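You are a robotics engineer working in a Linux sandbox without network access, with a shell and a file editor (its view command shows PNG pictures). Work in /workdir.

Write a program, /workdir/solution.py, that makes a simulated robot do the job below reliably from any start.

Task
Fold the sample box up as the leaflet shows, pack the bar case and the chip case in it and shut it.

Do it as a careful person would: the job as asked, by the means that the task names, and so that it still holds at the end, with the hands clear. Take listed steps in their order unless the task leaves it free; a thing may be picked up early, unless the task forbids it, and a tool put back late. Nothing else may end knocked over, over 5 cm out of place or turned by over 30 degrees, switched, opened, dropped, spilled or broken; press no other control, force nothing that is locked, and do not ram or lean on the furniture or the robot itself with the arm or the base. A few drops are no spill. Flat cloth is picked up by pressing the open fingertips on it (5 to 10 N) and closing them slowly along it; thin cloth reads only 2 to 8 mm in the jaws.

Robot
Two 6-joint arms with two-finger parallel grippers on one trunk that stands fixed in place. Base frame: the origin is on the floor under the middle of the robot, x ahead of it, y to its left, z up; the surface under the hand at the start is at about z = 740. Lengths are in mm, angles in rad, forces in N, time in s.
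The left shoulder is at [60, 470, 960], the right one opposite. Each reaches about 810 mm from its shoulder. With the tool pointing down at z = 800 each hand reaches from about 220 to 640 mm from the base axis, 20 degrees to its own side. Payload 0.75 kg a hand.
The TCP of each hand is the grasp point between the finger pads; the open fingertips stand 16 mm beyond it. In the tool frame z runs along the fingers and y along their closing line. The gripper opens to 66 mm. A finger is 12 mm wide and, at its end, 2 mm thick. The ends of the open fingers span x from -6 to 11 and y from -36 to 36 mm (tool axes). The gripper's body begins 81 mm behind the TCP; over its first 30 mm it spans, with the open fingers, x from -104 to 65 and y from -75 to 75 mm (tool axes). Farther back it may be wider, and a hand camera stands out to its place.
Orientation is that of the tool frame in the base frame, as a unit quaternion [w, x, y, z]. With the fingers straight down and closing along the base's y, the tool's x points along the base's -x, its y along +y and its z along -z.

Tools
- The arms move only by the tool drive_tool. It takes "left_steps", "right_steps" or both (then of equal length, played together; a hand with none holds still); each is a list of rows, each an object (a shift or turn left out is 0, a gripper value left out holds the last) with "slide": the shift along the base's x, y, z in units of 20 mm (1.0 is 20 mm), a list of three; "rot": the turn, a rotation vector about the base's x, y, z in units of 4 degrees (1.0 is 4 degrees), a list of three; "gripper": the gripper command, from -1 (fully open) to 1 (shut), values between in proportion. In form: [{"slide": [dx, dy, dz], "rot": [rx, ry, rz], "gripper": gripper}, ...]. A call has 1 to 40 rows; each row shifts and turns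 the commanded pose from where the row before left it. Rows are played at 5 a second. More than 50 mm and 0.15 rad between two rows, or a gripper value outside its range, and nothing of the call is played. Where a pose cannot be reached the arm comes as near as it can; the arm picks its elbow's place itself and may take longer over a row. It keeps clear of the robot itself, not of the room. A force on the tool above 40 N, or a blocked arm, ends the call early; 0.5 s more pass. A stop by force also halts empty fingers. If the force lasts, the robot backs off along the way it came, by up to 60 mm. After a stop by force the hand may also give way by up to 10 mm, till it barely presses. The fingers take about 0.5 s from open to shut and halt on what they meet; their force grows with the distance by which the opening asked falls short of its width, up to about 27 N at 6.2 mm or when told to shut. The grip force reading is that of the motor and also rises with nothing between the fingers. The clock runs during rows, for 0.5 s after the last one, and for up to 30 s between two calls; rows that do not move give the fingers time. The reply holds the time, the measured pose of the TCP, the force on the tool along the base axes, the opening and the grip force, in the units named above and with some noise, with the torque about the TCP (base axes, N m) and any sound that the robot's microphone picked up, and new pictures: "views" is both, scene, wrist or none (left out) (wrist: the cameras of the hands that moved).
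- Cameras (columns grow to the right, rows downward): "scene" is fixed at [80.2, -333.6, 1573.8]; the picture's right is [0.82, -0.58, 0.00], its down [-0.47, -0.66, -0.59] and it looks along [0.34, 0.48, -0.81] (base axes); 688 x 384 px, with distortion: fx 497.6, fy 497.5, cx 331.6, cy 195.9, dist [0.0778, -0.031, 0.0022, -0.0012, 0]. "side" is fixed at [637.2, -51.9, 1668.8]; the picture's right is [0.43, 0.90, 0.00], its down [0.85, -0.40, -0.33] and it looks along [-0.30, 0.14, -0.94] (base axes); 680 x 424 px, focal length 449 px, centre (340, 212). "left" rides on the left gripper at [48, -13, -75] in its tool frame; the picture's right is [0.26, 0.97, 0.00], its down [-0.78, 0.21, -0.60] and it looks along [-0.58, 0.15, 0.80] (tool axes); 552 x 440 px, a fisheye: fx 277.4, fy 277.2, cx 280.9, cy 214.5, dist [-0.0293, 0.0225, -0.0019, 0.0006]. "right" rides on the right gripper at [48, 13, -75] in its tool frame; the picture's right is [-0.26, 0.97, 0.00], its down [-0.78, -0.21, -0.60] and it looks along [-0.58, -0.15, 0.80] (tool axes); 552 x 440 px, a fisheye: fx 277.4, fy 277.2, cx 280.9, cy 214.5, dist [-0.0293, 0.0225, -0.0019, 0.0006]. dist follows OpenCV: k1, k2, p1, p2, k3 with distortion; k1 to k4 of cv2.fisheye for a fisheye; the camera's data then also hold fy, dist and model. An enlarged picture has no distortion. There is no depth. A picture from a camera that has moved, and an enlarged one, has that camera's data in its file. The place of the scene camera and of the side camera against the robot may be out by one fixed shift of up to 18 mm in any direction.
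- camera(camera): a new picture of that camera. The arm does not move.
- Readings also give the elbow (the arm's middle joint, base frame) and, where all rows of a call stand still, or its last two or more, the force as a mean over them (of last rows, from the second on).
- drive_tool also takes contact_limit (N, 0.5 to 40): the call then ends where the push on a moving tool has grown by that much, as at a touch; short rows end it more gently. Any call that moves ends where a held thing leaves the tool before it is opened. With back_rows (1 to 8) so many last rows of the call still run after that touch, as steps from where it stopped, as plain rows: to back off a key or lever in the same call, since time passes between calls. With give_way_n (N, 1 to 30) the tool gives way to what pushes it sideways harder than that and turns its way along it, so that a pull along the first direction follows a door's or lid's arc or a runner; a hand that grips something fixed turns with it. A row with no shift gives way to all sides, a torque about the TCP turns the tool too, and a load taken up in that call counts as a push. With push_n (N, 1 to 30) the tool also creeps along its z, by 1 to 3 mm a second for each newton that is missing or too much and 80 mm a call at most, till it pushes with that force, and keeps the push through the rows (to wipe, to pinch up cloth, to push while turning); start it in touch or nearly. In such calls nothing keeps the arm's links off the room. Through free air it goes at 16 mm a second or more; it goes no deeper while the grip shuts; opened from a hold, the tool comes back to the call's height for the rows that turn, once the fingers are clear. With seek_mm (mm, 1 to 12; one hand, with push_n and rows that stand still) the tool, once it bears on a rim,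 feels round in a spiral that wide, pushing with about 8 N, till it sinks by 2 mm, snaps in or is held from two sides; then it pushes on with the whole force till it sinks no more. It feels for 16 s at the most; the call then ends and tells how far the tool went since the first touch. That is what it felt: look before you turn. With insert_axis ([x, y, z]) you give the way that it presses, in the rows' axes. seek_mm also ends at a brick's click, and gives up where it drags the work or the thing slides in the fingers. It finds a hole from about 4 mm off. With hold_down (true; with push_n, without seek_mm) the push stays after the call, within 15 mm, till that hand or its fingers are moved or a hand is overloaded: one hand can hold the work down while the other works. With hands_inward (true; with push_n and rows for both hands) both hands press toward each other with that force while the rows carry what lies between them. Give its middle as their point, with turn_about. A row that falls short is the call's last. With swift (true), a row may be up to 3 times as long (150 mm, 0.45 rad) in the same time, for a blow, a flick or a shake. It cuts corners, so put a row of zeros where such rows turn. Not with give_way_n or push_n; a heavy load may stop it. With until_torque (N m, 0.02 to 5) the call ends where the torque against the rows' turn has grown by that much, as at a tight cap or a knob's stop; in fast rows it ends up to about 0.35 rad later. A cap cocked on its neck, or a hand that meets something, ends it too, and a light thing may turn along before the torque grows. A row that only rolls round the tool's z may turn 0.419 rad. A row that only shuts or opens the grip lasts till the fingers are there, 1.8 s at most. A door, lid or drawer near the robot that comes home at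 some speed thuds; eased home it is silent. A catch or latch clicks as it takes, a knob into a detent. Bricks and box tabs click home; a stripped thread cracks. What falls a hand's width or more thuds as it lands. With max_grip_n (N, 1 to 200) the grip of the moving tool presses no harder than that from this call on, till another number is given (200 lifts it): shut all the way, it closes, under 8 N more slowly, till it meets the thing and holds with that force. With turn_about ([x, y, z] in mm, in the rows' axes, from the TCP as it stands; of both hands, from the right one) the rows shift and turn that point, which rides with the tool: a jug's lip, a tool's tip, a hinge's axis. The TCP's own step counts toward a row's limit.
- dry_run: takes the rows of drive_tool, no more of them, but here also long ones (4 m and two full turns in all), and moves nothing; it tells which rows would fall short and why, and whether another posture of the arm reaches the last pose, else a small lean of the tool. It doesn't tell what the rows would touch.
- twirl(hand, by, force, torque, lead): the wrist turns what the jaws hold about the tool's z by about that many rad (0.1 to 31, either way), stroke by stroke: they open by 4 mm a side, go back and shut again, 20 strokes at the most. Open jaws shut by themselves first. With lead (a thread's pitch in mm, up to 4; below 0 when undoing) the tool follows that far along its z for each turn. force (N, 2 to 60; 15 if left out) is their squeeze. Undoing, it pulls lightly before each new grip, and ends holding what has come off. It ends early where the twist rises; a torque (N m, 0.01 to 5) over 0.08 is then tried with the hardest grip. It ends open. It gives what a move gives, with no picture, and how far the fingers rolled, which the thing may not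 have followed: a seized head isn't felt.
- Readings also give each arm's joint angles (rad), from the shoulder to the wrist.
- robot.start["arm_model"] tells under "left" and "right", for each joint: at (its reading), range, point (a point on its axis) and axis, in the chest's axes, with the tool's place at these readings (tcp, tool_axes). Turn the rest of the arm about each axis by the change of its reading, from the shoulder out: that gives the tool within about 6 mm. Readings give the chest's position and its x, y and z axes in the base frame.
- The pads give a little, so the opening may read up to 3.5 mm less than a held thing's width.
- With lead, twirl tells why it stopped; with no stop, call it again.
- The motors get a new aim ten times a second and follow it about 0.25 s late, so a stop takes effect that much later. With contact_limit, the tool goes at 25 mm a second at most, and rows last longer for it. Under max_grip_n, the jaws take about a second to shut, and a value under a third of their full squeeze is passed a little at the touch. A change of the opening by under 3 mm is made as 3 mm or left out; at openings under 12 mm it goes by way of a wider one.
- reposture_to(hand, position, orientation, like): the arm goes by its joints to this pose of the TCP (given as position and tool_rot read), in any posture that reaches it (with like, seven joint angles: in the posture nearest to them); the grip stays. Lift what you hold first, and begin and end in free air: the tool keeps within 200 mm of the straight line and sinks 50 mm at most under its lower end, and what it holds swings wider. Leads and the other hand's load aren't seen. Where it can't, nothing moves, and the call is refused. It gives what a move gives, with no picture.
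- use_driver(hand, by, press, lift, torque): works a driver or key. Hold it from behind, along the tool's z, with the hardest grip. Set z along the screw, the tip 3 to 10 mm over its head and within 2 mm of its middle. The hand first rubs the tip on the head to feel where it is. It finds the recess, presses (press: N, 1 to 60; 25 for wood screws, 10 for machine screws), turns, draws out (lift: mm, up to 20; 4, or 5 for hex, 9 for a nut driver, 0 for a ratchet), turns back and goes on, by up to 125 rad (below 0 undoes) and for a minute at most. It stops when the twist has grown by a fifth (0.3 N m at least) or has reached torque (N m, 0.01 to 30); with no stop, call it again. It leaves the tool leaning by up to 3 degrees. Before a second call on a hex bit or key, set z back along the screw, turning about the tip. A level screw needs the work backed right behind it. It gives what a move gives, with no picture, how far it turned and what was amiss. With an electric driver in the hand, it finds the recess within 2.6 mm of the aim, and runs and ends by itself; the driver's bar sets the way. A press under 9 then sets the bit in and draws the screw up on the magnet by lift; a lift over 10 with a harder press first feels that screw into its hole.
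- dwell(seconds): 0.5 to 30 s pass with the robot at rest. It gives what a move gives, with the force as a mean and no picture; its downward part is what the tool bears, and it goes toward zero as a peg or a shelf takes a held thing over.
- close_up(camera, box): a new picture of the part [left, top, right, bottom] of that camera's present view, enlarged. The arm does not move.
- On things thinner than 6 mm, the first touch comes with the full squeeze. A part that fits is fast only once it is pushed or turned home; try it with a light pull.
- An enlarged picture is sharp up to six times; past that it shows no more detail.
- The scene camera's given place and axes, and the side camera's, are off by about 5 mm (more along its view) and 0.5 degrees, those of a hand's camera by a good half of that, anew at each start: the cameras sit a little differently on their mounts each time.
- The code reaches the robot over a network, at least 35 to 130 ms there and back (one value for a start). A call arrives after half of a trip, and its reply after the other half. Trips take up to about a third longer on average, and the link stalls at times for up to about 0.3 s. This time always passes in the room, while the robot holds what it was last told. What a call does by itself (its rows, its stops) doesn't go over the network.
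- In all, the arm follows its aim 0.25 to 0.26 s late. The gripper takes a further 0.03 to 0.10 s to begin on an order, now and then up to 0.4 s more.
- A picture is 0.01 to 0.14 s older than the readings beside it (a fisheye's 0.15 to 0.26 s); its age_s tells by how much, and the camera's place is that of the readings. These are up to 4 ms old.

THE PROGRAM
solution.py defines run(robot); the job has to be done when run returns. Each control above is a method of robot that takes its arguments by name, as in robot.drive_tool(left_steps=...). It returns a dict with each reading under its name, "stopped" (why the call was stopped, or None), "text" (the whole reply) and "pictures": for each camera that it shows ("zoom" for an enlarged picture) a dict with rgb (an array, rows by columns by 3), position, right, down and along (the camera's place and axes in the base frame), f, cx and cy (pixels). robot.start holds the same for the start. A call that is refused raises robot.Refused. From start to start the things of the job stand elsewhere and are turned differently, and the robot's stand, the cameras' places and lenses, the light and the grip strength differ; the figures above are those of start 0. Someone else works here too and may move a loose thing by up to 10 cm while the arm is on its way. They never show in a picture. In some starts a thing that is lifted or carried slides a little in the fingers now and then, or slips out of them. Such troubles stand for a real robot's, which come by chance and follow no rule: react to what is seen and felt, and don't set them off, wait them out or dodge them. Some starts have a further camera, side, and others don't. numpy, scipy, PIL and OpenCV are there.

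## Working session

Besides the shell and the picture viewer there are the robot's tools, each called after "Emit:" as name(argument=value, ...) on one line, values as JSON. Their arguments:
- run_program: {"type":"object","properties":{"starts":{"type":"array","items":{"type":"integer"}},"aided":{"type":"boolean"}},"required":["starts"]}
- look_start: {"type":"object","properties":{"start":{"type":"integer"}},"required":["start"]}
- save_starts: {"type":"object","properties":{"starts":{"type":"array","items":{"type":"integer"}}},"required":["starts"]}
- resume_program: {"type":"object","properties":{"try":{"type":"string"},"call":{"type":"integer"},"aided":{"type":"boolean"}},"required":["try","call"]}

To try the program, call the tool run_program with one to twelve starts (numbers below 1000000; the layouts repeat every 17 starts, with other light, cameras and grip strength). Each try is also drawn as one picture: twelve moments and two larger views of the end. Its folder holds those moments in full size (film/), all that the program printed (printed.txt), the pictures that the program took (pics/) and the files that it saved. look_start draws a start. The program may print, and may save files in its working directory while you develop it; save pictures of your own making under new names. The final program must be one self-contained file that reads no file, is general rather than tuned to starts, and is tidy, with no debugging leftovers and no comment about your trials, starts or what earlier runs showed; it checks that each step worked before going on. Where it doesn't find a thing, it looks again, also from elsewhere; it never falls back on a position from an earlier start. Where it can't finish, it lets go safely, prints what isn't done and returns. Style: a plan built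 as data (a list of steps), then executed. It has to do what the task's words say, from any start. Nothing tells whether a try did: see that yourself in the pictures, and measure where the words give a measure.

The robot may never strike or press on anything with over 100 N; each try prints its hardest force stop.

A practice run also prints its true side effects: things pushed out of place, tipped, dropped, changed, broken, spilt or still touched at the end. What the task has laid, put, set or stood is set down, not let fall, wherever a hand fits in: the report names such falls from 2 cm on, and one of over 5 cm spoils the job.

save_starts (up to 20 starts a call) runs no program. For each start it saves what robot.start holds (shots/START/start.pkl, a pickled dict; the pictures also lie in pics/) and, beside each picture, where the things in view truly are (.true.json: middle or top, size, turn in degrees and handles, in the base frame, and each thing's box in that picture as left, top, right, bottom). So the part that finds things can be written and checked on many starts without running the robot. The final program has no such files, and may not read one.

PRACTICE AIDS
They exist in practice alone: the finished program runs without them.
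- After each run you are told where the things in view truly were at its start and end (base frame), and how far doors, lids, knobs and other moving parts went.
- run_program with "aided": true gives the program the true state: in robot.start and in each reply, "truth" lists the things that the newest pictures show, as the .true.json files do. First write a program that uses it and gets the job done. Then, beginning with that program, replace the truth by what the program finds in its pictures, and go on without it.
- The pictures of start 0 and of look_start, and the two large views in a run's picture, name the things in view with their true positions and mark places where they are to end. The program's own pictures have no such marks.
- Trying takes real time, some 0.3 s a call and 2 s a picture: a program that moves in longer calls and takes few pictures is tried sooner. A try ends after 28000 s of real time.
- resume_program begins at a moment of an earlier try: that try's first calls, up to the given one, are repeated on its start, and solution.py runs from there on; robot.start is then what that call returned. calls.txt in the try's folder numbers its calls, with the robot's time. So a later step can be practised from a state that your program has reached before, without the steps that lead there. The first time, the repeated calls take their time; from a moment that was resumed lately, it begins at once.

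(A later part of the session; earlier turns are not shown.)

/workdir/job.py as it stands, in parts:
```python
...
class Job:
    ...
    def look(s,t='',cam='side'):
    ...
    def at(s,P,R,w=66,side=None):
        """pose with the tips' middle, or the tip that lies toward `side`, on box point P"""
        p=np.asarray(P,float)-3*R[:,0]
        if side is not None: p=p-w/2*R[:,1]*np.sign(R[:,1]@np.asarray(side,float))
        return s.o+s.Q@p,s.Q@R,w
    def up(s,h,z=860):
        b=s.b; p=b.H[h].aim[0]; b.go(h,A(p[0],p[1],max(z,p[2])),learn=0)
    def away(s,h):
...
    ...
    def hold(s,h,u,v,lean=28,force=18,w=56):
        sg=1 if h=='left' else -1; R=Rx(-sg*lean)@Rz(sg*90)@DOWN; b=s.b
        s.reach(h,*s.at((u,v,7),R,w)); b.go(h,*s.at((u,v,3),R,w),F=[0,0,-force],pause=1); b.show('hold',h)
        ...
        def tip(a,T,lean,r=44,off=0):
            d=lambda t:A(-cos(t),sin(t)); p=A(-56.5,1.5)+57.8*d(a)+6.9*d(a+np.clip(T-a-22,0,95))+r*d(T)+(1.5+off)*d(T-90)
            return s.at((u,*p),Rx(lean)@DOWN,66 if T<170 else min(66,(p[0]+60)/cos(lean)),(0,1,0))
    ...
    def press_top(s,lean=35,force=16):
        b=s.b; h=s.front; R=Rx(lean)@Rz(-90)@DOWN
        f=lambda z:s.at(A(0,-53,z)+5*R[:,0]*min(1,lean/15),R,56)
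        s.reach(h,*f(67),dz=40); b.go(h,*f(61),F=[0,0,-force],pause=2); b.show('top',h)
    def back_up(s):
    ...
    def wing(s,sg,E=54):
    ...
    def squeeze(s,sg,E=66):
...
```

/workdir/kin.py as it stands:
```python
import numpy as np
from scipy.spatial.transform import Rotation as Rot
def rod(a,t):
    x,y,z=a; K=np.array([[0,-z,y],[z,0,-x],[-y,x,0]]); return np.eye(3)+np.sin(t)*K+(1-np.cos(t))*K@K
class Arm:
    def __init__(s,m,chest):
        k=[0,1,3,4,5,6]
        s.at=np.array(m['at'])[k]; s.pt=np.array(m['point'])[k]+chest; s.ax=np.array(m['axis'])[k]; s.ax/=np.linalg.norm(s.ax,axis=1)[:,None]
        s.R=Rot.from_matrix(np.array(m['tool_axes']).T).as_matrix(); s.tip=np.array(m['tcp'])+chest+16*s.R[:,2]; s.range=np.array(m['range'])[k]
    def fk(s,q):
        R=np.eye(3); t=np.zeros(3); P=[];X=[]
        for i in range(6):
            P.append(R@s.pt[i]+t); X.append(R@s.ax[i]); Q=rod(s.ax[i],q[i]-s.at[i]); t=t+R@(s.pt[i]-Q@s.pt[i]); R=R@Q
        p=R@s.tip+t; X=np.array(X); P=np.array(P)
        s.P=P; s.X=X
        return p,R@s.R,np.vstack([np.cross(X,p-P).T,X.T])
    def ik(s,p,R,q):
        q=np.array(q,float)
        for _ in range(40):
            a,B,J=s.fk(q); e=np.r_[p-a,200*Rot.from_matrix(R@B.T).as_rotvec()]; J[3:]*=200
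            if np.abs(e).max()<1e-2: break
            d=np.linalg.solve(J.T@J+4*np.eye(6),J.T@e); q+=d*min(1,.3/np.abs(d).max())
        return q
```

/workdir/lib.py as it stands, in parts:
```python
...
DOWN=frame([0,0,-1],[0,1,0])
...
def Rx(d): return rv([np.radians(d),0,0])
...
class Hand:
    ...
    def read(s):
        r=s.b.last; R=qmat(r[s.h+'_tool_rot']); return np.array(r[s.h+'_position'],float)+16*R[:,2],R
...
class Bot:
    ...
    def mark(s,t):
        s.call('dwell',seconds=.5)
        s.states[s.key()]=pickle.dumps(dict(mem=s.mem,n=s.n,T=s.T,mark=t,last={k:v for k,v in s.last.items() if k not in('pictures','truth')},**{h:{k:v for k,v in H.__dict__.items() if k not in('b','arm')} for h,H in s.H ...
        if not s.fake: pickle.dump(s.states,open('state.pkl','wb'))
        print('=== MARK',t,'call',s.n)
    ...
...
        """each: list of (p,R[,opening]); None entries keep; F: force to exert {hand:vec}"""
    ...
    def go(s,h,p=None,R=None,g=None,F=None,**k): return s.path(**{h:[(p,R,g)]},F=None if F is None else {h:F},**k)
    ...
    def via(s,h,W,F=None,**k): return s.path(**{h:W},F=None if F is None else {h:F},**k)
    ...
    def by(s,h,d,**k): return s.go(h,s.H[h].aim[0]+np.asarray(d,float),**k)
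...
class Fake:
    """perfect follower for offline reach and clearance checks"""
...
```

```bash
cd /workdir && cat lib.py
```

```text
import numpy as np, cv2, pickle, glob, re
from scipy.spatial.transform import Rotation as Rot
from dev import project
from kin import Arm
np.set_printoptions(precision=1,suppress=True,linewidth=200)
HANDS=('left','right')
def qmat(q): return Rot.from_quat([q[1],q[2],q[3],q[0]]).as_matrix()
def rv(v): return Rot.from_rotvec(v).as_matrix()
def vec(R): return Rot.from_matrix(R).as_rotvec()
def unit(v):
    v=np.asarray(v,float); return v/np.linalg.norm(v)
def frame(z,y):
    z=unit(z); y=np.asarray(y,float); y=unit(y-z*(y@z)); return np.column_stack([np.cross(y,z),y,z])
DOWN=frame([0,0,-1],[0,1,0])
def Rz(d): return rv([0,0,np.radians(d)])
def Rx(d): return rv([np.radians(d),0,0])
def Ry(d): return rv([0,np.radians(d),0])
A=lambda *a: np.array(a,float)
sin=lambda d:np.sin(np.radians(d)); cos=lambda d:np.cos(np.radians(d))
BAND=A(2.6,18.8,8,2.6,3.4,3.3)/1000
KP=A(150,300,230,70,50,15)
# hand hull (dev only): boxes in the tool frame from the tips
def hull(w):
    B=[((-33,33),(-77,77),(-132,-88)),((36,66),(-28,28),(-112,-84)),((-110,-55),(-23,23),(-152,-103)),((-60,0),(-20,20),(-160,-135)),((-32,32),(-35,35),(-240,-130))]
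    for s in(1,-1):
        for a,b in((15,30),(30,50),(50,88)):
            l=min((a+b)/2,60); B.append(((-2-.345*l,8+.21*l),sorted((s*(w/2+.09*l),s*(w/2+2+.4*min(l,50)))),(-b,-a)))
    return np.array(B,float)
def pts(B): return np.concatenate([np.stack(np.meshgrid(*[np.linspace(a,b,int((b-a)/14)+2) for a,b in x]),-1).reshape(-1,3) for x in B])
def gap(B,P):
    d=np.maximum(B[None,:,:,0]-P[:,None],P[:,None]-B[None,:,:,1]); return (np.linalg.norm(np.maximum(d,0),axis=2)+np.minimum(d.max(2),0)).min()
SLAB=np.array([[(-300,178),(-700,700),(745,830)]],float)
def step(c,c1):
    dp=c1[0]-16*c1[1][:,2]-c[0]+16*c[1][:,2]; dr=vec(c1[1]@c[1].T); k=min(1,48/max(np.linalg.norm(dp),1e-9),.145/max(np.linalg.norm(dr),1e-9))
    if k<1: dp*=k; dr*=k; R1=rv(dr)@c[1]; c1=(c[0]-16*c[1][:,2]+dp+16*R1[:,2],R1)
    return {'slide':(dp/20).tolist(),'rot':(np.degrees(dr)/4).tolist()},c1
class Hand:
    def __init__(s,b,h):
        s.h=h; s.b=b; s.arm=Arm(b.model[h],A(0,0,960)); s.off=np.zeros(6); s.cmd=s.read(); s.aim=s.pose(); s.sign=np.zeros(6); s.dp=np.zeros(3); s.dr=np.zeros(3); s.w=66
    def pose(s): return s.arm.fk(s.q())[:2]
    def read(s):
        r=s.b.last; R=qmat(r[s.h+'_tool_rot']); return np.array(r[s.h+'_position'],float)+16*R[:,2],R
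    def q(s): return s.arm.ik(*s.read(),np.array(s.b.last[s.h+'_joint angles'])[[0,1,3,4,5,6]])+s.off
    def solve(s,p,R):
        q=A(.8,.6,1.5,0,1,0); B=s.arm.fk(q)[1]
        q[5]=np.arctan2(R[:,0]@B[:,1],R[:,0]@B[:,0])*np.sign(s.arm.X[5]@B[:,2]); q=s.arm.ik(p,R,q); q[5]=(q[5]+np.pi)%(2*np.pi)-np.pi
        return q
    def command(s,q,sign,F):
        a=s.arm; p,R,J=a.fk(q); c=p-110*R[:,2]
        g=-np.cross(a.X,c-a.P)[:,2]/1000
        sag=(A(0,-80,-10,50,160,0)*g+A(0,35,-10,0,3,0))/1000
        p,R,_=a.fk(q-s.off+sag+BAND*sign+J[:3].T@F/1000/KP)
        return p+s.dp,rv(s.dr)@R
class Bot:
    """poses are of the fingertips' middle (TCP+16 z)"""
    def __init__(s,robot):
        s.r=robot; s.last=robot.start; s.cams=dict(robot.start.get('pictures',{})); s.n=0; s.states={}; s.mem={}; s.T={}; s.fake=isinstance(robot,Fake)
        s.model=robot.start.get('arm_model') or pickle.load(open('/workdir/runs/013_start13/arm.pkl','rb'))
        s.H={h:Hand(s,h) for h in HANDS}
        if s.last['time_s']>0:
            for f in sorted(glob.glob('/workdir/runs/*/state.pkl'))[::-1]:
                S=pickle.load(open(f,'rb')); k=min(S,key=lambda k:np.abs(np.subtract(k,s.key())).max()); d=np.abs(np.subtract(k,s.key())).max(); S=S[k] if d<.6 else None
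                if S:
                    S=pickle.loads(S); s.mem=S['mem']; s.n=S['n']; s.T=S['T']
                    for h in HANDS: s.H[h].__dict__.update(S[h])
                    print('resumed from',f,s.n); break
            else: print('NO STATE',s.key(),s.last['time_s']); raise SystemExit
    def key(s): return (*s.last['left_position'],*s.last['right_position'],*s.last['left_joint angles'])
    def mark(s,t):
        s.call('dwell',seconds=.5)
        s.states[s.key()]=pickle.dumps(dict(mem=s.mem,n=s.n,T=s.T,mark=t,last={k:v for k,v in s.last.items() if k not in('pictures','truth')},**{h:{k:v for k,v in H.__dict__.items() if k not in('b','arm')} for h,H in s.H.items()}))
        if not s.fake: pickle.dump(s.states,open('state.pkl','wb'))
        print('=== MARK',t,'call',s.n)
    def pose(s,h): return s.H[h].pose()
    def force(s,h): return np.array(s.last[h+'_wrist_force'])
    def call(s,name,**k):
        r=getattr(s.r,name)(**k); s.n+=1; s.cams.update(r.get('pictures',{}))
        if 'left_position' in r: s.last=r
        if r.get('pictures'): s.T={t['name'].replace('sample box ',''):t for t in r.get('truth',[])}|({} if name!='close_up' else s.T)
        for l in r['text'].split('\n'):
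            if any(x in l for x in('short','sound','heard','click','micro')): print('   !',l[:150])
            if 'out of reach' in l: raise SystemExit
        return r
    def wait(s,t): return s.call('dwell',seconds=t)
    def clear(s,D):
        o={h:[(*s.H[h].aim,None)]*len(next(iter(D.values()))) for h in HANDS}|D; B={h:hull(s.H[h].w) for h in HANDS}; P={h:pts(B[h]) for h in HANDS}; hh=sl=tb=999
        for i in [*range(0,len(o['left']),3),-1]:
            X={h:o[h][i][0]+P[h]@o[h][i][1].T for h in HANDS}
            hh=min(hh,gap(B['left'],(X['right']-o['left'][i][0])@o['left'][i][1]))
            for h in D: sl=min(sl,gap(SLAB,X[h])); tb=min(tb,X[h][:len(pts(B[h][:5])),2].min()-740)
        if hh<12 or sl<8 or tb<10: print(f'CLEAR [{s.n+1}] hands {hh:.0f} slab {sl:.0f} table {tb:.0f}')
    def path(s,left=None,right=None,v=120,w=32,pause=0,learn=1.,F=None,strict=False,**k):
        """each: list of (p,R[,opening]); None entries keep; F: force to exert {hand:vec}"""
        W={h:x for h,x in(('left',left),('right',right)) if x}
        n=max(map(len,W.values())); cur={h:s.H[h].aim for h in W}; D={h:[] for h in W}
        for i in range(n):
            T={};m=1
            for h in W:
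                t=W[h][min(i,len(W[h])-1)]; p=cur[h][0] if t[0] is None else np.asarray(t[0],float); R=cur[h][1] if t[1] is None else t[1]
                T[h]=(p,vec(R@cur[h][1].T),t[2] if len(t)>2 else None)
                m=max(m,np.linalg.norm(p-cur[h][0])/(v*.2),np.degrees(np.linalg.norm(T[h][1]))/(min(w,32)*.2))
            m=int(np.ceil(m-1e-6))
            for h,(p,r,g) in T.items():
                p0,R0=cur[h]
                if g is not None: s.H[h].w=g
                for j in range(1,m+1): cur[h]=(p0+(p-p0)*j/m,rv(r*j/m)@R0); D[h].append((*cur[h],g))
        s.clear(D); rows={h:[] for h in W}; after={h:[] for h in W}
        for h in W:
            H=s.H[h]; q=H.q(); c=H.cmd; f=np.asarray((F or {}).get(h,np.zeros(3)),float); dmax=0; q5=9; lim=9
            for p,R,g in D[h]:
                q1=H.arm.ik(p,R,q); d=q1-q; q=q1; H.sign=np.where(np.abs(d)>4e-4,np.sign(d),H.sign)
                sg=H.sign
                if f.any():
                    t=H.arm.fk(q)[2][:3].T@f/1000/KP; sg=np.where(np.abs(d)>3e-3,sg,.7*np.clip(t/BAND*2,-1,1))
                c1=H.command(q,sg,f); dmax=max(dmax,np.linalg.norm(p-216*R[:,2]-H.arm.pt[1])); q5=min(q5,abs(q[4])); lim=min(lim,(q-H.arm.range[:,0]).min(),(H.arm.range[:,1]-q).min())
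                row,c1=step(c,c1)
                if g is not None: row['gripper']=float(np.clip(1-g/33,-1,1))
                c=c1; rows[h].append(row); after[h].append(c)
            if dmax>590 or q5<.35 or lim<.1: print(f'REACH [{s.n+1}]',h,round(dmax),'q5',round(q5,2),'lim',round(lim,2),q)
            rows[h]+=[{'slide':[0,0,0]}]*pause; after[h]+=[c]*pause
        N=len(next(iter(rows.values())))
        a=0
        while a<N:
            kk=dict(k)
            if a+40<N: kk.pop('views',None)
            if s.fake: s.r.aim={h:(s.H[h],D[h][min(a+39,len(D[h])-1)]) for h in W}
            r=s.call('drive_tool',**{h+'_steps':rows[h][a:a+40] for h in W},**kk); z=min(a+40,N)
            if r['stopped'] and 'left the tool' in r['stopped'] and not strict:
                m=re.search(r'row (\d+)',r['stopped']); z=a+int(m[1]) if m else z; print('   (let go, going on)')
                for h in W: s.H[h].cmd=after[h][z-1]
                s.call('drive_tool',**{h+'_steps':[step(H.read(),H.cmd)[0]] for h,H in s.H.items()})
            elif r['stopped']:
                print('STOP',r['stopped'][:110])
                for H in s.H.values(): H.cmd=H.read(); H.aim=H.pose()
                if 'contact_limit' not in k: s.cam('side'); s.angles('stop'); s.cam(next(iter(W))); raise SystemExit
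                return False
            for h in W: s.H[h].cmd=after[h][z-1]
            a=z
        for h in W:
            H=s.H[h]; H.aim=cur[h]; p,R=H.pose()
            if learn and h not in (F or {}): H.dp+=learn*np.clip(H.aim[0]-p,-8,8); H.dr+=learn*.5*vec(H.aim[1]@R.T)
        return True
    def go(s,h,p=None,R=None,g=None,F=None,**k): return s.path(**{h:[(p,R,g)]},F=None if F is None else {h:F},**k)
    def travel(s,h,p,R,g=None,v=200,**k):
        H=s.H[h]; p0,R0=H.aim; q0=H.arm.ik(p0,R0,H.q()); q1=H.solve(p,R); n=int(np.abs(q1-q0).max()/.4)+1
        return s.via(h,[(p0+(p-p0)*t,H.arm.fk(q0+(q1-q0)*t)[1],g) for t in np.arange(1,n+1)/n],v=v,**k)
    def via(s,h,W,F=None,**k): return s.path(**{h:W},F=None if F is None else {h:F},**k)
    def settle(s,h,tol=1.,n=3):
        for i in range(n):
            if np.linalg.norm(s.pose(h)[0]-s.H[h].aim[0])<tol: break
            s.go(h,learn=.6)
    def by(s,h,d,**k): return s.go(h,s.H[h].aim[0]+np.asarray(d,float),**k)
    def show(s,t,hs=HANDS):
        if not s.fake: print(f'[{s.n}]',t,*[f"{h[0]}: e{s.pose(h)[0]-s.H[h].aim[0]} F{s.force(h).round().astype(int)} w{s.last[h+'_width']}/{s.last[h+'_grip_force']}" for h in ([hs] if hs in HANDS else hs)])
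    def angles(s,t=''):
        if s.fake: return
        T=s.T; b=T.get('sample box',{})
        print('    ',t,b.get('centre'),b.get('yaw'),b.get('tilt'),' '.join(f"{''.join(w[0] for w in k.split()) if k!='lid' else k}={v['now']:.0f}" for k,v in sorted(T.items()) if 'now' in v and abs(v['now'])>1.5))
    def zoom(s,cam,P,w=50):
        c=s.cams[cam]; q=project(c,P); H,W=c['rgb'].shape[:2]; a=w*W/H
        x=np.clip(q[0],a,W-a); y=np.clip(q[1],w,H-w)
        return s.call('close_up',camera=cam,box=[int(x-a),int(y-w),int(x+a),int(y+w)])['pictures']['zoom']
    def cam(s,cam): return s.call('camera',camera=cam)['pictures'].get(cam)
    def start13(s):
        if s.H['left'].off.any(): return
        s.H['left'].off=A(25.5,7.4,-11.1,-43,-17.6,-18.9)/1000; s.H['right'].off=A(-6.2,1.6,-2.5,-9.2,18.4,-47.3)/1000
        for H in s.H.values(): H.aim=H.pose()
class Fake:
    """perfect follower for offline reach and clearance checks"""
    fake=True
    def __init__(s,mark=None,start=13):
        s.start=pickle.load(open(f'/workdir/shots/{start}/start.pkl','rb')); s.start['pictures']={}
        if mark: s.start=next(S['last'] for f in sorted(glob.glob('/workdir/runs/*/state.pkl'))[::-1] for S in map(pickle.loads,pickle.load(open(f,'rb')).values()) if S.get('mark')==mark)
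        s.now=dict(s.start,text='',stopped=None)
    def drive_tool(s,**k):
        s.now=dict(s.now)
        for h,(H,(p,R,g)) in s.aim.items():
            q=H.solve(p,R)-H.off; p,R,_=H.arm.fk(q); x=Rot.from_matrix(R).as_quat()
            s.now.update({h+'_position':list(p-16*R[:,2]),h+'_tool_rot':[x[3],*x[:3]],h+'_joint angles':list(np.insert(q,2,0)),h+'_width':H.w})
        return s.now
    def dwell(s,**k): return s.now
    camera=dwell
```

```bash
cd /workdir && cat job.py
```

```text
from lib import *
WORK=A(378,10,740)
SHIFT=A(2.4,-1.9,0)
class Job:
    def __init__(s,robot):
        s.b=b=Bot(robot); b.start13(); s.back,s.front='left','right'
        s.o,s.Q=b.mem.get('box',(WORK,np.eye(3)))
    def look(s,t='',cam='side'):
        b=s.b
        if b.fake: return
        if cam: b.cam(cam)
        T=b.T; b.angles(t)
        if 'sample box' not in T: print('NOT SEEN'); return
        c=A(*T['sample box']['centre']); yaw=T['sample box']['yaw']
        P=[(A(0,0),c[:2])]+[(A(*f),A(*T[n]['pivot'][:2])) for n,f in(('back wall',(0,56.5)),('front wall',(0,-56.5)),('left side',(-71.5,0)),('right side',(71.5,0))) if n in T]
        ax=[np.degrees(np.arctan2(T[n]['axis'][1],T[n]['axis'][0]))+d for n,d in(('back wall',0),('front wall',180),('left side',-90),('right side',90)) if n in T]
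        yaw+=np.mean([0]+[(a-yaw+180)%360-180 for a in ax]); Q=Rz(yaw)
        c=np.mean([p-Q[:2,:2]@f for f,p in P],0)
        s.o,s.Q=A(*c,740)+SHIFT+np.cross([0,0,-.0048],A(*c,0)-A(324,120,0)),Rz(yaw-.275); b.mem['box']=s.o,s.Q
    def at(s,P,R,w=66,side=None):
        """pose with the tips' middle, or the tip that lies toward `side`, on box point P"""
        p=np.asarray(P,float)-3*R[:,0]
        if side is not None: p=p-w/2*R[:,1]*np.sign(R[:,1]@np.asarray(side,float))
        return s.o+s.Q@p,s.Q@R,w
    def up(s,h,z=860):
        b=s.b; p=b.H[h].aim[0]; b.go(h,A(p[0],p[1],max(z,p[2])),learn=0)
    def away(s,h):
        s.up(h); sg=1 if h=='left' else -1; s.b.travel(h,A(330,sg*300,900),Rz(-sg*60)@DOWN)
    def reach(s,h,p,R,w,dz=60):
        b=s.b; b.travel(h,p+A(0,0,dz),R,w); b.go(h,p,pause=1); b.settle(h,.8)
    def hold(s,h,u,v,lean=28,force=18,w=56):
        sg=1 if h=='left' else -1; R=Rx(-sg*lean)@Rz(sg*90)@DOWN; b=s.b
        s.reach(h,*s.at((u,v,7),R,w)); b.go(h,*s.at((u,v,3),R,w),F=[0,0,-force],pause=1); b.show('hold',h)
    def park(s,name,P):
        b=s.b; t=b.T[name]; c=A(*t['centre'][:2],744)+SHIFT; yaw=(t['yaw']+60)%180-60; h='right'
        R=Rz(yaw)@DOWN; s.reach(h,c+A(0,0,22),R,66); b.go(h,c,learn=0); b.go(h,g=0,pause=4,learn=0,views='wrist'); b.show('grip',h)
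        b.by(h,(0,0,25),v=40,pause=2,learn=0,views='wrist'); b.show('lift',h); b.go(h,A(*P,769),Rz(90)@DOWN,pause=1); b.show('carried',h); b.go(h,A(*P,744),v=40,learn=0); b.go(h,g=66,pause=3,learn=0); s.up(h)
    def drag(s,goal=WORK):
        b=s.b; h=s.back; R=Rx(-10)@Rz(-90)@DOWN
        s.reach(h,*s.at((0,40,7),R)); F=[0,0,-14]; b.go(h,*s.at((0,40,3),R),F=F,pause=1)
        s.o,s.Q=goal,np.eye(3); b.go(h,*s.at((0,40,3),R),F=F,v=50,pause=1,push_n=10,insert_axis=[0,0,-1]); print(b.last['text'][:300]); b.show('drag',h); s.up(h); b.go(h,pause=1); b.show('up',h); s.away(h); s.look('dragged')
    def pinch_roll(s,h,edge,out,R0,angle=32,span=64.5):
        """lift the free edge at box point `edge` whose panel runs along `out`"""
        b=s.b; out=A(*out,0); P=A(*edge,3)-span*out; ax=np.cross(out,[0,0,1]); F=[0,0,-18]
        f=lambda a,w,dz=0:s.at(P+A(0,0,dz),rv(ax*np.radians(a))@R0,w,-out)
        s.reach(h,*f(-2.4,66,5)); b.go(h,*f(-2.4,66),F=F,pause=1,v=30)
        b.go(h,*f(-2.4,span-.5)[:2],span-4,F=F,pause=3)
        b.via(h,[f(a,span-1)[:2] for a in np.linspace(5,angle,5)],F=F,pause=8); b.show('rolled',h); s.look(cam=h)
        b.go(h,*f(angle,66,2),pause=2,learn=0)
        return f
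    def side(s,sg):
        b=s.b; h=s.back; v=25; out=A(sg,0,0); R0=Rx(-15)@Rz(-90)@DOWN
        f=s.pinch_roll(h,(sg*129.5,v),(sg,0),R0)
        b.go(h,*f(10,66,8),learn=0); s.look('released',h)
        R=lambda lean:Ry(sg*lean)@R0
        tip=lambda u,z,lean:s.at((sg*u,v,z),R(lean),66,out)
        b.go(h,*tip(134,3,3),learn=0)
        arc=lambda t,r:(71.5+r*cos(t)+1.5*sin(t),1.5+r*sin(t)-1.5*cos(t))
        W=[tip(124,4,4),tip(116,18,6),tip(*arc(45,46),6)]+[tip(*arc(t,46),l) for t,l in((60,6),(80,3),(100,0),(120,0),(139,0))]
        b.via(h,W,v=60,learn=0); b.go(h,*tip(*arc(150,46),-5),F=s.Q@A(-sg*sin(146),0,cos(146))*10,v=30,pause=1); b.show('over',h); s.look(cam=h); b.wait(10); s.look(cam=h)
        b.via(h,W[:3:-1],v=80,learn=0); s.up(h); s.look('side done',h)
    def ear(s,sg,sv):
        b=s.b; h=s.back if sv>0 else s.front; k=sg*sv
        def f(a,w,side=88,r=42,l=31,dz=0):
            e=A(sg*cos(side),0,sin(side)); n=A(-sg*sin(side),0,cos(side))
            return s.at(A(sg*71.5,sv*53.3,1.5+dz)+l*e+r*(A(0,sv*cos(a),0)+n*sin(a)),Rz(k*(a-90))@DOWN,w)
        b.travel(h,*f(-10,50,dz=65),pause=1); b.go(h,*f(-10,50),pause=1); b.go(h,g=0,pause=3,learn=0)
        b.via(h,[f(a,0)[:2] for a in np.linspace(-3,140,20)],w=40,learn=0); b.wait(10)
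        b.via(h,[f(a,0)[:2] for a in np.linspace(133,86,8)],learn=0); b.go(h,g=20,pause=1,learn=0); s.up(h,850); s.look('ear done',h)
    def grip_side(s,sg=1,v=22,force=16):
        b=s.b; h=s.back; R=Rx(-30)@Rz(90)@DOWN; f=lambda u,w,dz=0:s.at((sg*u,v,43+dz),R,w)
        b.travel(h,*f(72,44,50),pause=1); b.go(h,*f(72,44),pause=1); b.settle(h); b.go(h,g=0,pause=3,learn=0)
        b.go(h,F=[0,0,-force],pause=1); b.show('grip side',h)
    def front_lift(s):
        b=s.b; h=s.front; u=50
        f=s.pinch_roll(h,(u,-180.3),(0,-1),DOWN,28,62.5); b.go(h,*f(8,66,8),learn=0); s.look('released',h)
        b.go(h,*s.at((u,-190,6),Rx(10)@DOWN,66,(0,-1,0)),learn=0)
    def front_up(s):
        b=s.b; h=s.front; u=50
        tip=lambda v,z,lean,w:s.at((u,v,z),Rx(lean)@DOWN,w,(0,-1,0))
        arc=lambda t,r=50:(-56.5-r*cos(t)-1.5*sin(t),1.5+r*sin(t)-1.5*cos(t))
        b.go(h,*tip(-188,4,35,52),pause=1); b.go(h,*tip(-170,4,35,52),v=40,learn=0); s.look('under',h)
        b.via(h,[tip(-160,25,35,52),tip(-143,48,35,52)],v=50,learn=0); s.look('lifted',h)
        W=[tip(-110,44,35,52)]+[tip(*arc(t),l,52) for t,l in((55,35),(75,33),(93,30))]
        b.via(h,W,v=50,learn=0); b.show('up'); s.look('up',h); b.wait(6)
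        b.via(h,W[-2:0:-1]+[tip(-110,50,35,60),tip(-150,110,35,60)],learn=0); s.look('front done',h)
    def roll_in(s):
        b=s.b; h=s.front; u=-14
        def tip(a,T,lean,r=44,off=0):
            d=lambda t:A(-cos(t),sin(t)); p=A(-56.5,1.5)+57.8*d(a)+6.9*d(a+np.clip(T-a-22,0,95))+r*d(T)+(1.5+off)*d(T-90)
            return s.at((u,*p),Rx(lean)@DOWN,66 if T<170 else min(66,(p[0]+60)/cos(lean)),(0,1,0))
        b.travel(h,*tip(48,58,42,70,35)); b.via(h,[tip(48,58,42,48,35),tip(48,58,42,40,12)],pause=1)
        b.via(h,[tip(*x) for x in((52,64,42,40),(62,80,40),(75,105,40),(86,130,36),(90,155,30,46),(90,175,25,47))],v=50,learn=0); s.look('175',h); b.show('',h)
        b.via(h,[tip(90,T,np.interp(T,(175,235),(25,0)),49) for T in range(180,251,5)],v=25,learn=0,pause=2); s.look('250',h); b.show('',h); b.mark('t250')
    def lock(s):
        b=s.b; h=s.front; u=-14
        f=lambda lean,w,z=13:s.at((u,-58,z),Rx(lean)@DOWN,w,(0,-1,0))
        for lean,w in((8,22),(16,15),(22,10)):
            b.go(h,*f(lean,w)[:2],w-6,w=10,learn=0,pause=1); s.look(f'lean {lean}',h); b.show('',h)
        b.go(h,g=0,pause=3,learn=0); s.look('shut',h); b.show('',h)
        b.go(h,*f(-5,10)[:2],learn=0,pause=1); s.look('back',h); b.show('',h)
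        b.go(h,g=b.last[h+'_width']+20,pause=2,learn=0); s.up(h); s.look('inner done',h)
    def press_top(s,lean=35,force=16):
        b=s.b; h=s.front; R=Rx(lean)@Rz(-90)@DOWN
        f=lambda z:s.at(A(0,-53,z)+5*R[:,0]*min(1,lean/15),R,56)
        s.reach(h,*f(67),dz=40); b.go(h,*f(61),F=[0,0,-force],pause=2); b.show('top',h)
    def back_up(s):
        b=s.b; h=s.back; u=0
        b.travel(h,*s.at((u,235,130),DOWN)); f=s.pinch_roll(h,(u,267.5),(0,1),DOWN,32,62.5); b.go(h,*f(8,66,8),learn=0); s.look('released',h)
        tip=lambda v,z,lean,w=52:s.at((u,v,z),Rx(-lean)@DOWN,w,(0,1,0))
        arc=lambda t,r:(56.5+r*cos(t),1.5+r*sin(t))
        b.go(h,*tip(277,5,26),pause=1); b.go(h,*tip(259,4,26),v=40,learn=0); s.look('under',h)
        b.via(h,[tip(*arc(t,r),26) for t,r in((8,200),(20,197),(35,192))],v=70,learn=0); s.look('35',h)
        W=[tip(*arc(t,r),l) for t,r,l in((50,180,26),(62,160,24),(75,152,14),(88,150,2),(100,150,-8))]
        b.via(h,W,v=90,learn=0); b.show('up'); s.look('up',h); b.wait(8)
        b.via(h,W[-2:0:-1]+[tip(*arc(52,165),28,66),tip(*arc(52,230),28,66)],learn=0); s.look('back done',h)
    def wing(s,sg,E=54):
        b=s.b; h=s.back
        def lid(E): return A(0,56.5,1.5),A(0,cos(E),sin(E)),A(0,-sin(E),cos(E))
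        def f(a,E,w=0,Et=None,ds=0,r=40):
            o,e,n=lid(E); d=A(sg*cos(a),0,0)+sin(a)*n; p=o+(58.1+66+ds)*e+A(sg*66.7,0,0)+r*d
            _,e,n=lid(Et or E); return s.at(p,frame(-e,FLIP[sg]*(cos(a)*n-A(sg*sin(a),0,0))),w)
        b.travel(h,*f(0,E,60,66,ds=100),pause=1); b.go(h,*f(0,E,60,66),pause=1); s.look('at wing',h); b.go(h,g=0,pause=3,learn=0); b.show('grip',h)
        b.via(h,[f(a,min(E+a/2,68),Et=68)[:2] for a in np.linspace(6,120,20)],learn=0); s.look('twisted',h); b.wait(3)
        b.via(h,[f(a,np.interp(a,(66,114),(E,68)),Et=68)[:2] for a in np.linspace(114,66,9)],learn=0); b.go(h,g=30,pause=1,learn=0); b.go(h,*f(66,E,30,68,ds=100),learn=0); s.look('wing',h)
    def squeeze(s,sg,E=66):
        b=s.b; h=s.back
        def f(a,B,E=E,dn=0,ds=0):
            o,e,n=A(0,56.5,1.5),A(0,cos(E),sin(E)),A(0,-sin(E),cos(E)); U=A(sg,0,0)
            pa=A(66.7+40*cos(a)+3*sin(a),40*sin(a)-3*cos(a)); m=(pa+B)/2; y=pa-B
            return s.at(o+(58.1+70+ds)*e+m[0]*U+(m[1]+dn)*n,frame(-e,FLIP2[sg]*(y[0]*U+y[1]*n)),min(66,np.linalg.norm(y)))
        B=lambda a:A(np.interp(a,(45,90,120,160),(60,52,43,31)),np.interp(a,(45,90,120,145),(-18,-12,-5,-1.5)))
        b.travel(h,*f(45,B(45),dn=-45,ds=90)); b.via(h,[f(45,B(45),dn=-45),f(45,B(45))],learn=0); s.look('nested',h)
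        W=[f(a,B(a)) for a in range(52,165,7)]
        b.via(h,W[:8],learn=0); s.look('100',h); b.via(h,W[8:],learn=0,pause=2); s.look('squeezed',h); b.show('',h); b.wait(8)
        b.via(h,W[-2:2:-1]+[f(66,B(66),dn=-30),f(66,B(66),dn=-30,ds=90)],learn=0); s.look('wing done',h)
FLIP={1:-1,-1:-1}; FLIP2={1:-1,-1:-1}
```

```bash
cd /workdir && cat vis.py && cat kin.py
```

```text
import numpy as np, cv2
from kin import rod
from dev import project
from scipy.spatial.transform import Rotation as Rot
def mirror(P): return [(-u,v) for u,v in P[::-1]]
def flip(P): return [(u,-v) for u,v in P[::-1]]
def sym(P): return P+mirror(P)
EAR=[(74.5,53.3),(128,53.3),(128,93),(118,113),(74.5,113)]
SIDE=[(71.5,-53.3),(129.5,-53.3),(129.5,53.3),(71.5,53.3)]
WING=[(66.7,121),(76,123),(87,130),(98,144),(108,160),(117,176),(117,191),(66.7,211)]
PANELS={ # parent, hinge point, outward direction, outline
 'base':(None,(0,0),(0,1),sym([(71.5,-56.5),(71.5,56.5)])),
 'rs':('base',(71.5,0),(1,0),SIDE),'ls':('base',(-71.5,0),(-1,0),mirror(SIDE)),
 'rbe':('rs',(0,53.3),(0,1),EAR),'rfe':('rs',(0,-53.3),(0,-1),flip(EAR)),
 'lbe':('ls',(0,53.3),(0,1),mirror(EAR)),'lfe':('ls',(0,-53.3),(0,-1),flip(mirror(EAR))),
 'fw':('base',(0,-56.5),(0,-1),sym([(72,-114.3),(72,-56.5)])),
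 'wt':('fw',(0,-114.3),(0,-1),sym([(68.5,-121.2),(68.5,-114.3)])),
 'iw':('wt',(0,-121.2),(0,-1),sym([(21,-177.5),(23,-180.3),(55,-180.3),(57,-177.5),(66,-177.5),(68.5,-121.2)])),
 'bw':('base',(0,56.5),(0,1),sym([(71.5,56.5),(71.5,114.6)])),
 'lid':('bw',(0,114.6),(0,1),sym([(67.5,114.6),(67.5,217.4)])),
 'rlw':('lid',(66.7,0),(1,0),WING),'llw':('lid',(-66.7,0),(-1,0),mirror(WING)),
 'lf':('lid',(0,217.4),(0,1),sym([(62,217.4),(50.5,267.5)]))}
HALF=1.5
def fold(ang):
    """panel -> (R,t): flat coordinates (u,v,w about mid plane) to box frame (z=0 table)"""
    T={}
    for n,(par,h,d,_) in PANELS.items():
        if par is None: T[n]=(np.eye(3),np.array([0,0,HALF])); continue
        Q=rod((d[1],-d[0],0),np.radians(ang.get(n,0))); h=np.array([*h,0.]); R,t=T[par]
        T[n]=(R@Q,t+R@(h-Q@h))
    return T
def inside(poly,q):
    poly=np.asarray(poly,float); a=poly; b=np.roll(poly,-1,0); x,y=q[...,0,None],q[...,1,None]
    with np.errstate(divide='ignore',invalid='ignore'):
        c=((a[:,1]>y)!=(b[:,1]>y))&(x<(b[:,0]-a[:,0])*(y-a[:,1])/(b[:,1]-a[:,1])+a[:,0])
    return c.sum(-1)%2==1
def rim(step=5):
    """sample points of the flat blank's outline: panel, point, tangent, outward normal"""
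    out=[]
    for n,(_,_,_,P) in PANELS.items():
        P=np.array(P,float)
        for a,b in zip(P,np.roll(P,-1,0)):
            L=np.linalg.norm(b-a)
            if L<8: continue
            t=(b-a)/L; nn=np.array([t[1],-t[0]]); m=max(1,int((L-4)/step))
            for s in 2+(np.arange(m)+.5)*(L-4)/m:
                p=a+s*t
                free=not any(inside(Q,p+nn*k) for _,_,_,Q in PANELS.values() for k in(1.5,5))
                out.append((n,np.r_[p,0],np.r_[t,0],np.r_[nn,0],free))
    return out
RIM=rim()
def cardness(rgb):
    f=rgb.astype(np.float32); L=f.sum(-1); r=np.log((f[...,0]+2)/(f[...,2]+2))
    m=L>np.percentile(L,60); k=np.exp(np.percentile(r[m],15))
    return f[...,0]-k*f[...,2]
def camR(c): return np.column_stack([c['right'],c['down'],c['along']])
def with_pose(c,p,R): return dict(c,position=p,right=R[:,0],down=R[:,1],along=R[:,2])
def fit_flat(c,p,R,sig=(10,.07),ranges=(40,30,20,12,8,5,4,3,3),dbg=None):
    """camera pose (p,R) in the box frame refined on the outline"""
    C=cv2.GaussianBlur(cardness(c['rgb']),(0,0),.7); H,W=C.shape
    Lum=cv2.GaussianBlur(c['rgb'].astype(np.float32).sum(-1),(0,0),.7)
    E=[e for e in RIM if e[4]]; P0=np.array([e[1] for e in E]); T=np.array([e[2] for e in E]); N=np.array([e[3] for e in E])
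    x=np.zeros(6); pr=np.r_[[1/sig[0]]*3,[1/sig[1]]*3]
    cam=lambda x: with_pose(c,p+x[:3],Rot.from_rotvec(x[3:]).as_matrix()@R)
    for rg in ranges:
        k=cam(x); facing=((k['position']-P0)*N).sum(1)>0
        P=P0+np.array([0,0,1.])*np.where(facing,2.2,3)[:,None]
        q=project(k,P); t=project(k,P+T)-q; t/=np.linalg.norm(t,axis=1)[:,None]; n=np.c_[t[:,1],-t[:,0]]
        n*=np.sign(((project(k,P+N)-q)*n).sum(1))[:,None]
        ok=(q>3).all(1)&(q[:,0]<W-4)&(q[:,1]<H-4)&((P-k['position'])@k['along']>10)
        s=np.arange(-rg-3,rg+3.01,.5); G=(q[:,None]+n[:,None]*s[None,:,None]).astype(np.float32)
        S=cv2.remap(C,G[...,0],G[...,1],cv2.INTER_LINEAR,borderMode=cv2.BORDER_REPLICATE); B=cv2.remap(Lum,G[...,0],G[...,1],cv2.INTER_LINEAR,borderMode=cv2.BORDER_REPLICATE)
        g=S[:,4:-8]-S[:,8:-4]; ins=S[:,:-12]; out=S[:,12:]
        good=(ins>.05*B[:,:-12]+3)&(out<.5*ins)&(B[:,12:]>.6*B[:,:-12])
        sc=np.where(good,g,0)*(1-.5*(s[6:-6]/rg)**2); i=sc.argmax(1); ar=np.arange(len(i)); ok&=sc[ar,i]>3
        i=np.clip(i,1,g.shape[1]-2); a,b,d=g[ar,i-1],g[ar,i],g[ar,i+1]; off=s[6:-6][i]+.5*np.clip(.5*(a-d)/np.minimum(a-2*b+d,-1e-6),-1,1)
        J=np.stack([((project(cam(x+e*h),P)-q)*n).sum(1)/h for e,h in zip(np.eye(6),[.1]*3+[1e-3]*3)],1)
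        dx=np.zeros(6)
        for it in range(6):
            r=off-J@dx; w=ok*np.where(facing,.5,1)/(1+(r/max(.6,rg/(3+it)))**2)**2/max(1,rg/4)**2
            Hs=J.T@(J*w[:,None])+np.diag(pr**2); dx=np.linalg.solve(Hs,J.T@(w*off)-pr**2*x)
        x+=dx
    r=off-J@dx; inl=ok&(abs(r)<1.5); k=cam(x)
    if dbg is not None:
        im=cv2.resize(c['rgb'],None,fx=2,fy=2,interpolation=cv2.INTER_CUBIC)
        for qq,o in zip(project(k,P),inl):
            if np.abs(qq).max()<2000: cv2.circle(im,(int(qq[0]*2+1),int(qq[1]*2+1)),2,(0,255,0) if o else (255,0,0),-1)
        dbg.append(im)
    return k['position'],camR(k),inl.sum(),np.sqrt(np.mean(r[inl]**2)) if inl.any() else 9,np.linalg.inv(Hs)
FINGER=np.array([-1.825,8.015,0.345,0.208,0.045,0.092,1.857,0.407,16.])  # x0,x1,slopes, inner offset, inner slope, thickness, outer slope, end
def finger(width,sg,f=FINGER,L=45):
    """eight corners in the tool frame: 4 at the tip then 4 higher"""
    return np.array([(x,sg*(width/2+y),f[8]-l) for l in(0,L) for x,y in((f[0]-f[2]*l,f[4]+f[5]*l),(f[1]+f[3]*l,f[4]+f[5]*l),(f[1]+f[3]*l,f[4]+f[6]+f[7]*l),(f[0]-f[2]*l,f[4]+f[6]+f[7]*l))])
def finger_rim(width,eye,f=FINGER):
    P=[];T=[];N=[];Wt=[]
    for sg in(1,-1):
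        V=finger(width,sg,f); mid=V.mean(0)
        def nrm(i):
            n=np.cross(V[i[1]]-V[i[0]],V[i[2]]-V[i[0]]); n/=np.linalg.norm(n); return n*np.sign(n@(V[i[0]]-mid))
        side=[nrm((i,(i+1)%4,i+4)) for i in range(4)]; end=nrm((0,1,2))
        for a,b,n1,n2,m in [(i,i+4,side[i-1],side[i],20) for i in range(4)]+[(i,(i+1)%4,side[i],end,8) for i in(0,2)]:
            if (n1@(eye-V[a]))*(n2@(eye-V[a]))<0:
                for s in np.linspace(.15,.85,m) if m==8 else np.linspace(.05,1,m):
                    P.append(V[a]+s*(V[b]-V[a])); T.append((V[b]-V[a])/np.linalg.norm(V[b]-V[a])); N.append(n1+n2)
    return np.array(P),np.array(T),np.array(N)
def fit_fingers(c,p,R,width,f=FINGER,dbg=None):
    """camera pose (p,R) in the tool frame refined on the fingers' outline"""
    Lum=cv2.GaussianBlur(c['rgb'].astype(np.float32).max(-1),(0,0),.6); x=np.zeros(6); pr=np.r_[[1/3]*3,[1/.005]*3]
    cam=lambda x: with_pose(c,p+x[:3],Rot.from_rotvec(x[3:]).as_matrix()@R)
    P,T,N=finger_rim(width,p,f)
    for rg in(18,12,6,3,2):
        k=cam(x); q=project(k,P); t=project(k,P+T*.1)-q; t/=np.linalg.norm(t,axis=1)[:,None]; n=np.c_[t[:,1],-t[:,0]]
        n*=np.sign(((project(k,P+N*.1)-q)*n).sum(1))[:,None]
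        s=np.arange(-rg-3,rg+3.01,.5); G=(q[:,None]+n[:,None]*s[None,:,None]).astype(np.float32)
        S=cv2.remap(Lum,G[...,0],G[...,1],cv2.INTER_LINEAR,borderMode=cv2.BORDER_REPLICATE)
        g=S[:,8:-4]-S[:,4:-8]; sc=np.where(S[:,12:]>1.7*S[:,:-12],g,0)*(1-.5*(s[6:-6]/rg)**2); i=sc.argmax(1); ar=np.arange(len(i)); ok=sc[ar,i]>10
        i=np.clip(i,1,g.shape[1]-2); a,b,d=g[ar,i-1],g[ar,i],g[ar,i+1]; off=s[6:-6][i]+.5*np.clip(.5*(a-d)/np.minimum(a-2*b+d,-1e-6),-1,1)
        J=np.stack([((project(cam(x+e*h),P)-q)*n).sum(1)/h for e,h in zip(np.eye(6),[.1]*3+[1e-3]*3)],1); dx=np.zeros(6)
        for it in range(6):
            r=off-J@dx; w=ok/(1+(r/max(.7,rg/(2+it)))**2)**2/max(1,rg/3)**2
            dx=np.linalg.solve(J.T@(J*w[:,None])+np.diag(pr**2),J.T@(w*off)-pr**2*x)
        x+=dx
    r=off-J@dx; inl=ok&(abs(r)<1.5); k=cam(x)
    if dbg is not None: dbg.append((c,p,R,q+n*off[:,None],n,ok,x,r))
    return k['position'],camR(k),inl.sum(),np.sqrt(np.mean(r[inl]**2))
import numpy as np
from scipy.spatial.transform import Rotation as Rot
def rod(a,t):
    x,y,z=a; K=np.array([[0,-z,y],[z,0,-x],[-y,x,0]]); return np.eye(3)+np.sin(t)*K+(1-np.cos(t))*K@K
class Arm:
    def __init__(s,m,chest):
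        k=[0,1,3,4,5,6]
        s.at=np.array(m['at'])[k]; s.pt=np.array(m['point'])[k]+chest; s.ax=np.array(m['axis'])[k]; s.ax/=np.linalg.norm(s.ax,axis=1)[:,None]
        s.R=Rot.from_matrix(np.array(m['tool_axes']).T).as_matrix(); s.tip=np.array(m['tcp'])+chest+16*s.R[:,2]; s.range=np.array(m['range'])[k]
    def fk(s,q):
        R=np.eye(3); t=np.zeros(3); P=[];X=[]
        for i in range(6):
            P.append(R@s.pt[i]+t); X.append(R@s.ax[i]); Q=rod(s.ax[i],q[i]-s.at[i]); t=t+R@(s.pt[i]-Q@s.pt[i]); R=R@Q
        p=R@s.tip+t; X=np.array(X); P=np.array(P)
        s.P=P; s.X=X
        return p,R@s.R,np.vstack([np.cross(X,p-P).T,X.T])
    def ik(s,p,R,q):
        q=np.array(q,float)
        for _ in range(40):
            a,B,J=s.fk(q); e=np.r_[p-a,200*Rot.from_matrix(R@B.T).as_rotvec()]; J[3:]*=200
            if np.abs(e).max()<1e-2: break
            d=np.linalg.solve(J.T@J+4*np.eye(6),J.T@e); q+=d*min(1,.3/np.abs(d).max())
        return q
```

```bash
cd /workdir && python3 - <<'E'
import re
s=open('job.py').read()
s=s.replace("tip=lambda v,z,lean,w=52:s.at((u,v,z),Rx(-lean)@DOWN,w,(0,1,0))","tip=lambda v,z,lean,w=30:s.at((u,v,z),Rx(-lean)@DOWN,w,(0,1,0))")
s=s.replace("((50,180,26),(62,160,24),(75,152,14),(88,150,2),(100,150,-8))","((50,180,26),(62,160,24),(75,152,18),(88,150,10),(100,150,4))")
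s=s.replace("b.go(h,*tip(277,5,26),pause=1); b.go(h,*tip(259,4,26),v=40,learn=0)","b.go(h,*tip(277,5,26,52),pause=1); b.go(h,*tip(259,4,26,52),v=40,learn=0)")
s=s.replace("b.via(h,[tip(*arc(t,r),26) for t,r in((8,200),(20,197),(35,192))]","b.via(h,[tip(*arc(t,r),26,52) for t,r in((8,200),(20,197),(35,192))]")
open('job.py','w').write(s)
E
cat > solution.py <<'E'
import sys; sys.path.insert(0,'/workdir')
from job import *
def run(robot):
    j=Job(robot); b=j.b
    b.by('right',(0,-60,0),learn=0); b.go('left',g=40,pause=2,learn=0); j.away('left'); j.look(); j.press_top(); j.look('seated','right'); j.up('right',880); j.hold('right',0,0,lean=22); j.look(); b.mark('seated')
    j.back_up(); b.mark('backup')
    j.wing(1); b.mark('w1'); j.squeeze(1); b.mark('s1'); j.wing(-1); b.mark('w2'); j.squeeze(-1); b.mark('wings')
if __name__=='__main__':
    run(Fake('front'))
E
python3 solution.py
```

```text
resumed from /workdir/runs/034_start13/state.pkl 179
=== MARK seated call 191
CLEAR [203] hands 11 slab 183 table 176
=== MARK backup call 206
=== MARK w1 call 215
=== MARK s1 call 222
=== MARK w2 call 231
=== MARK wings call 238
```

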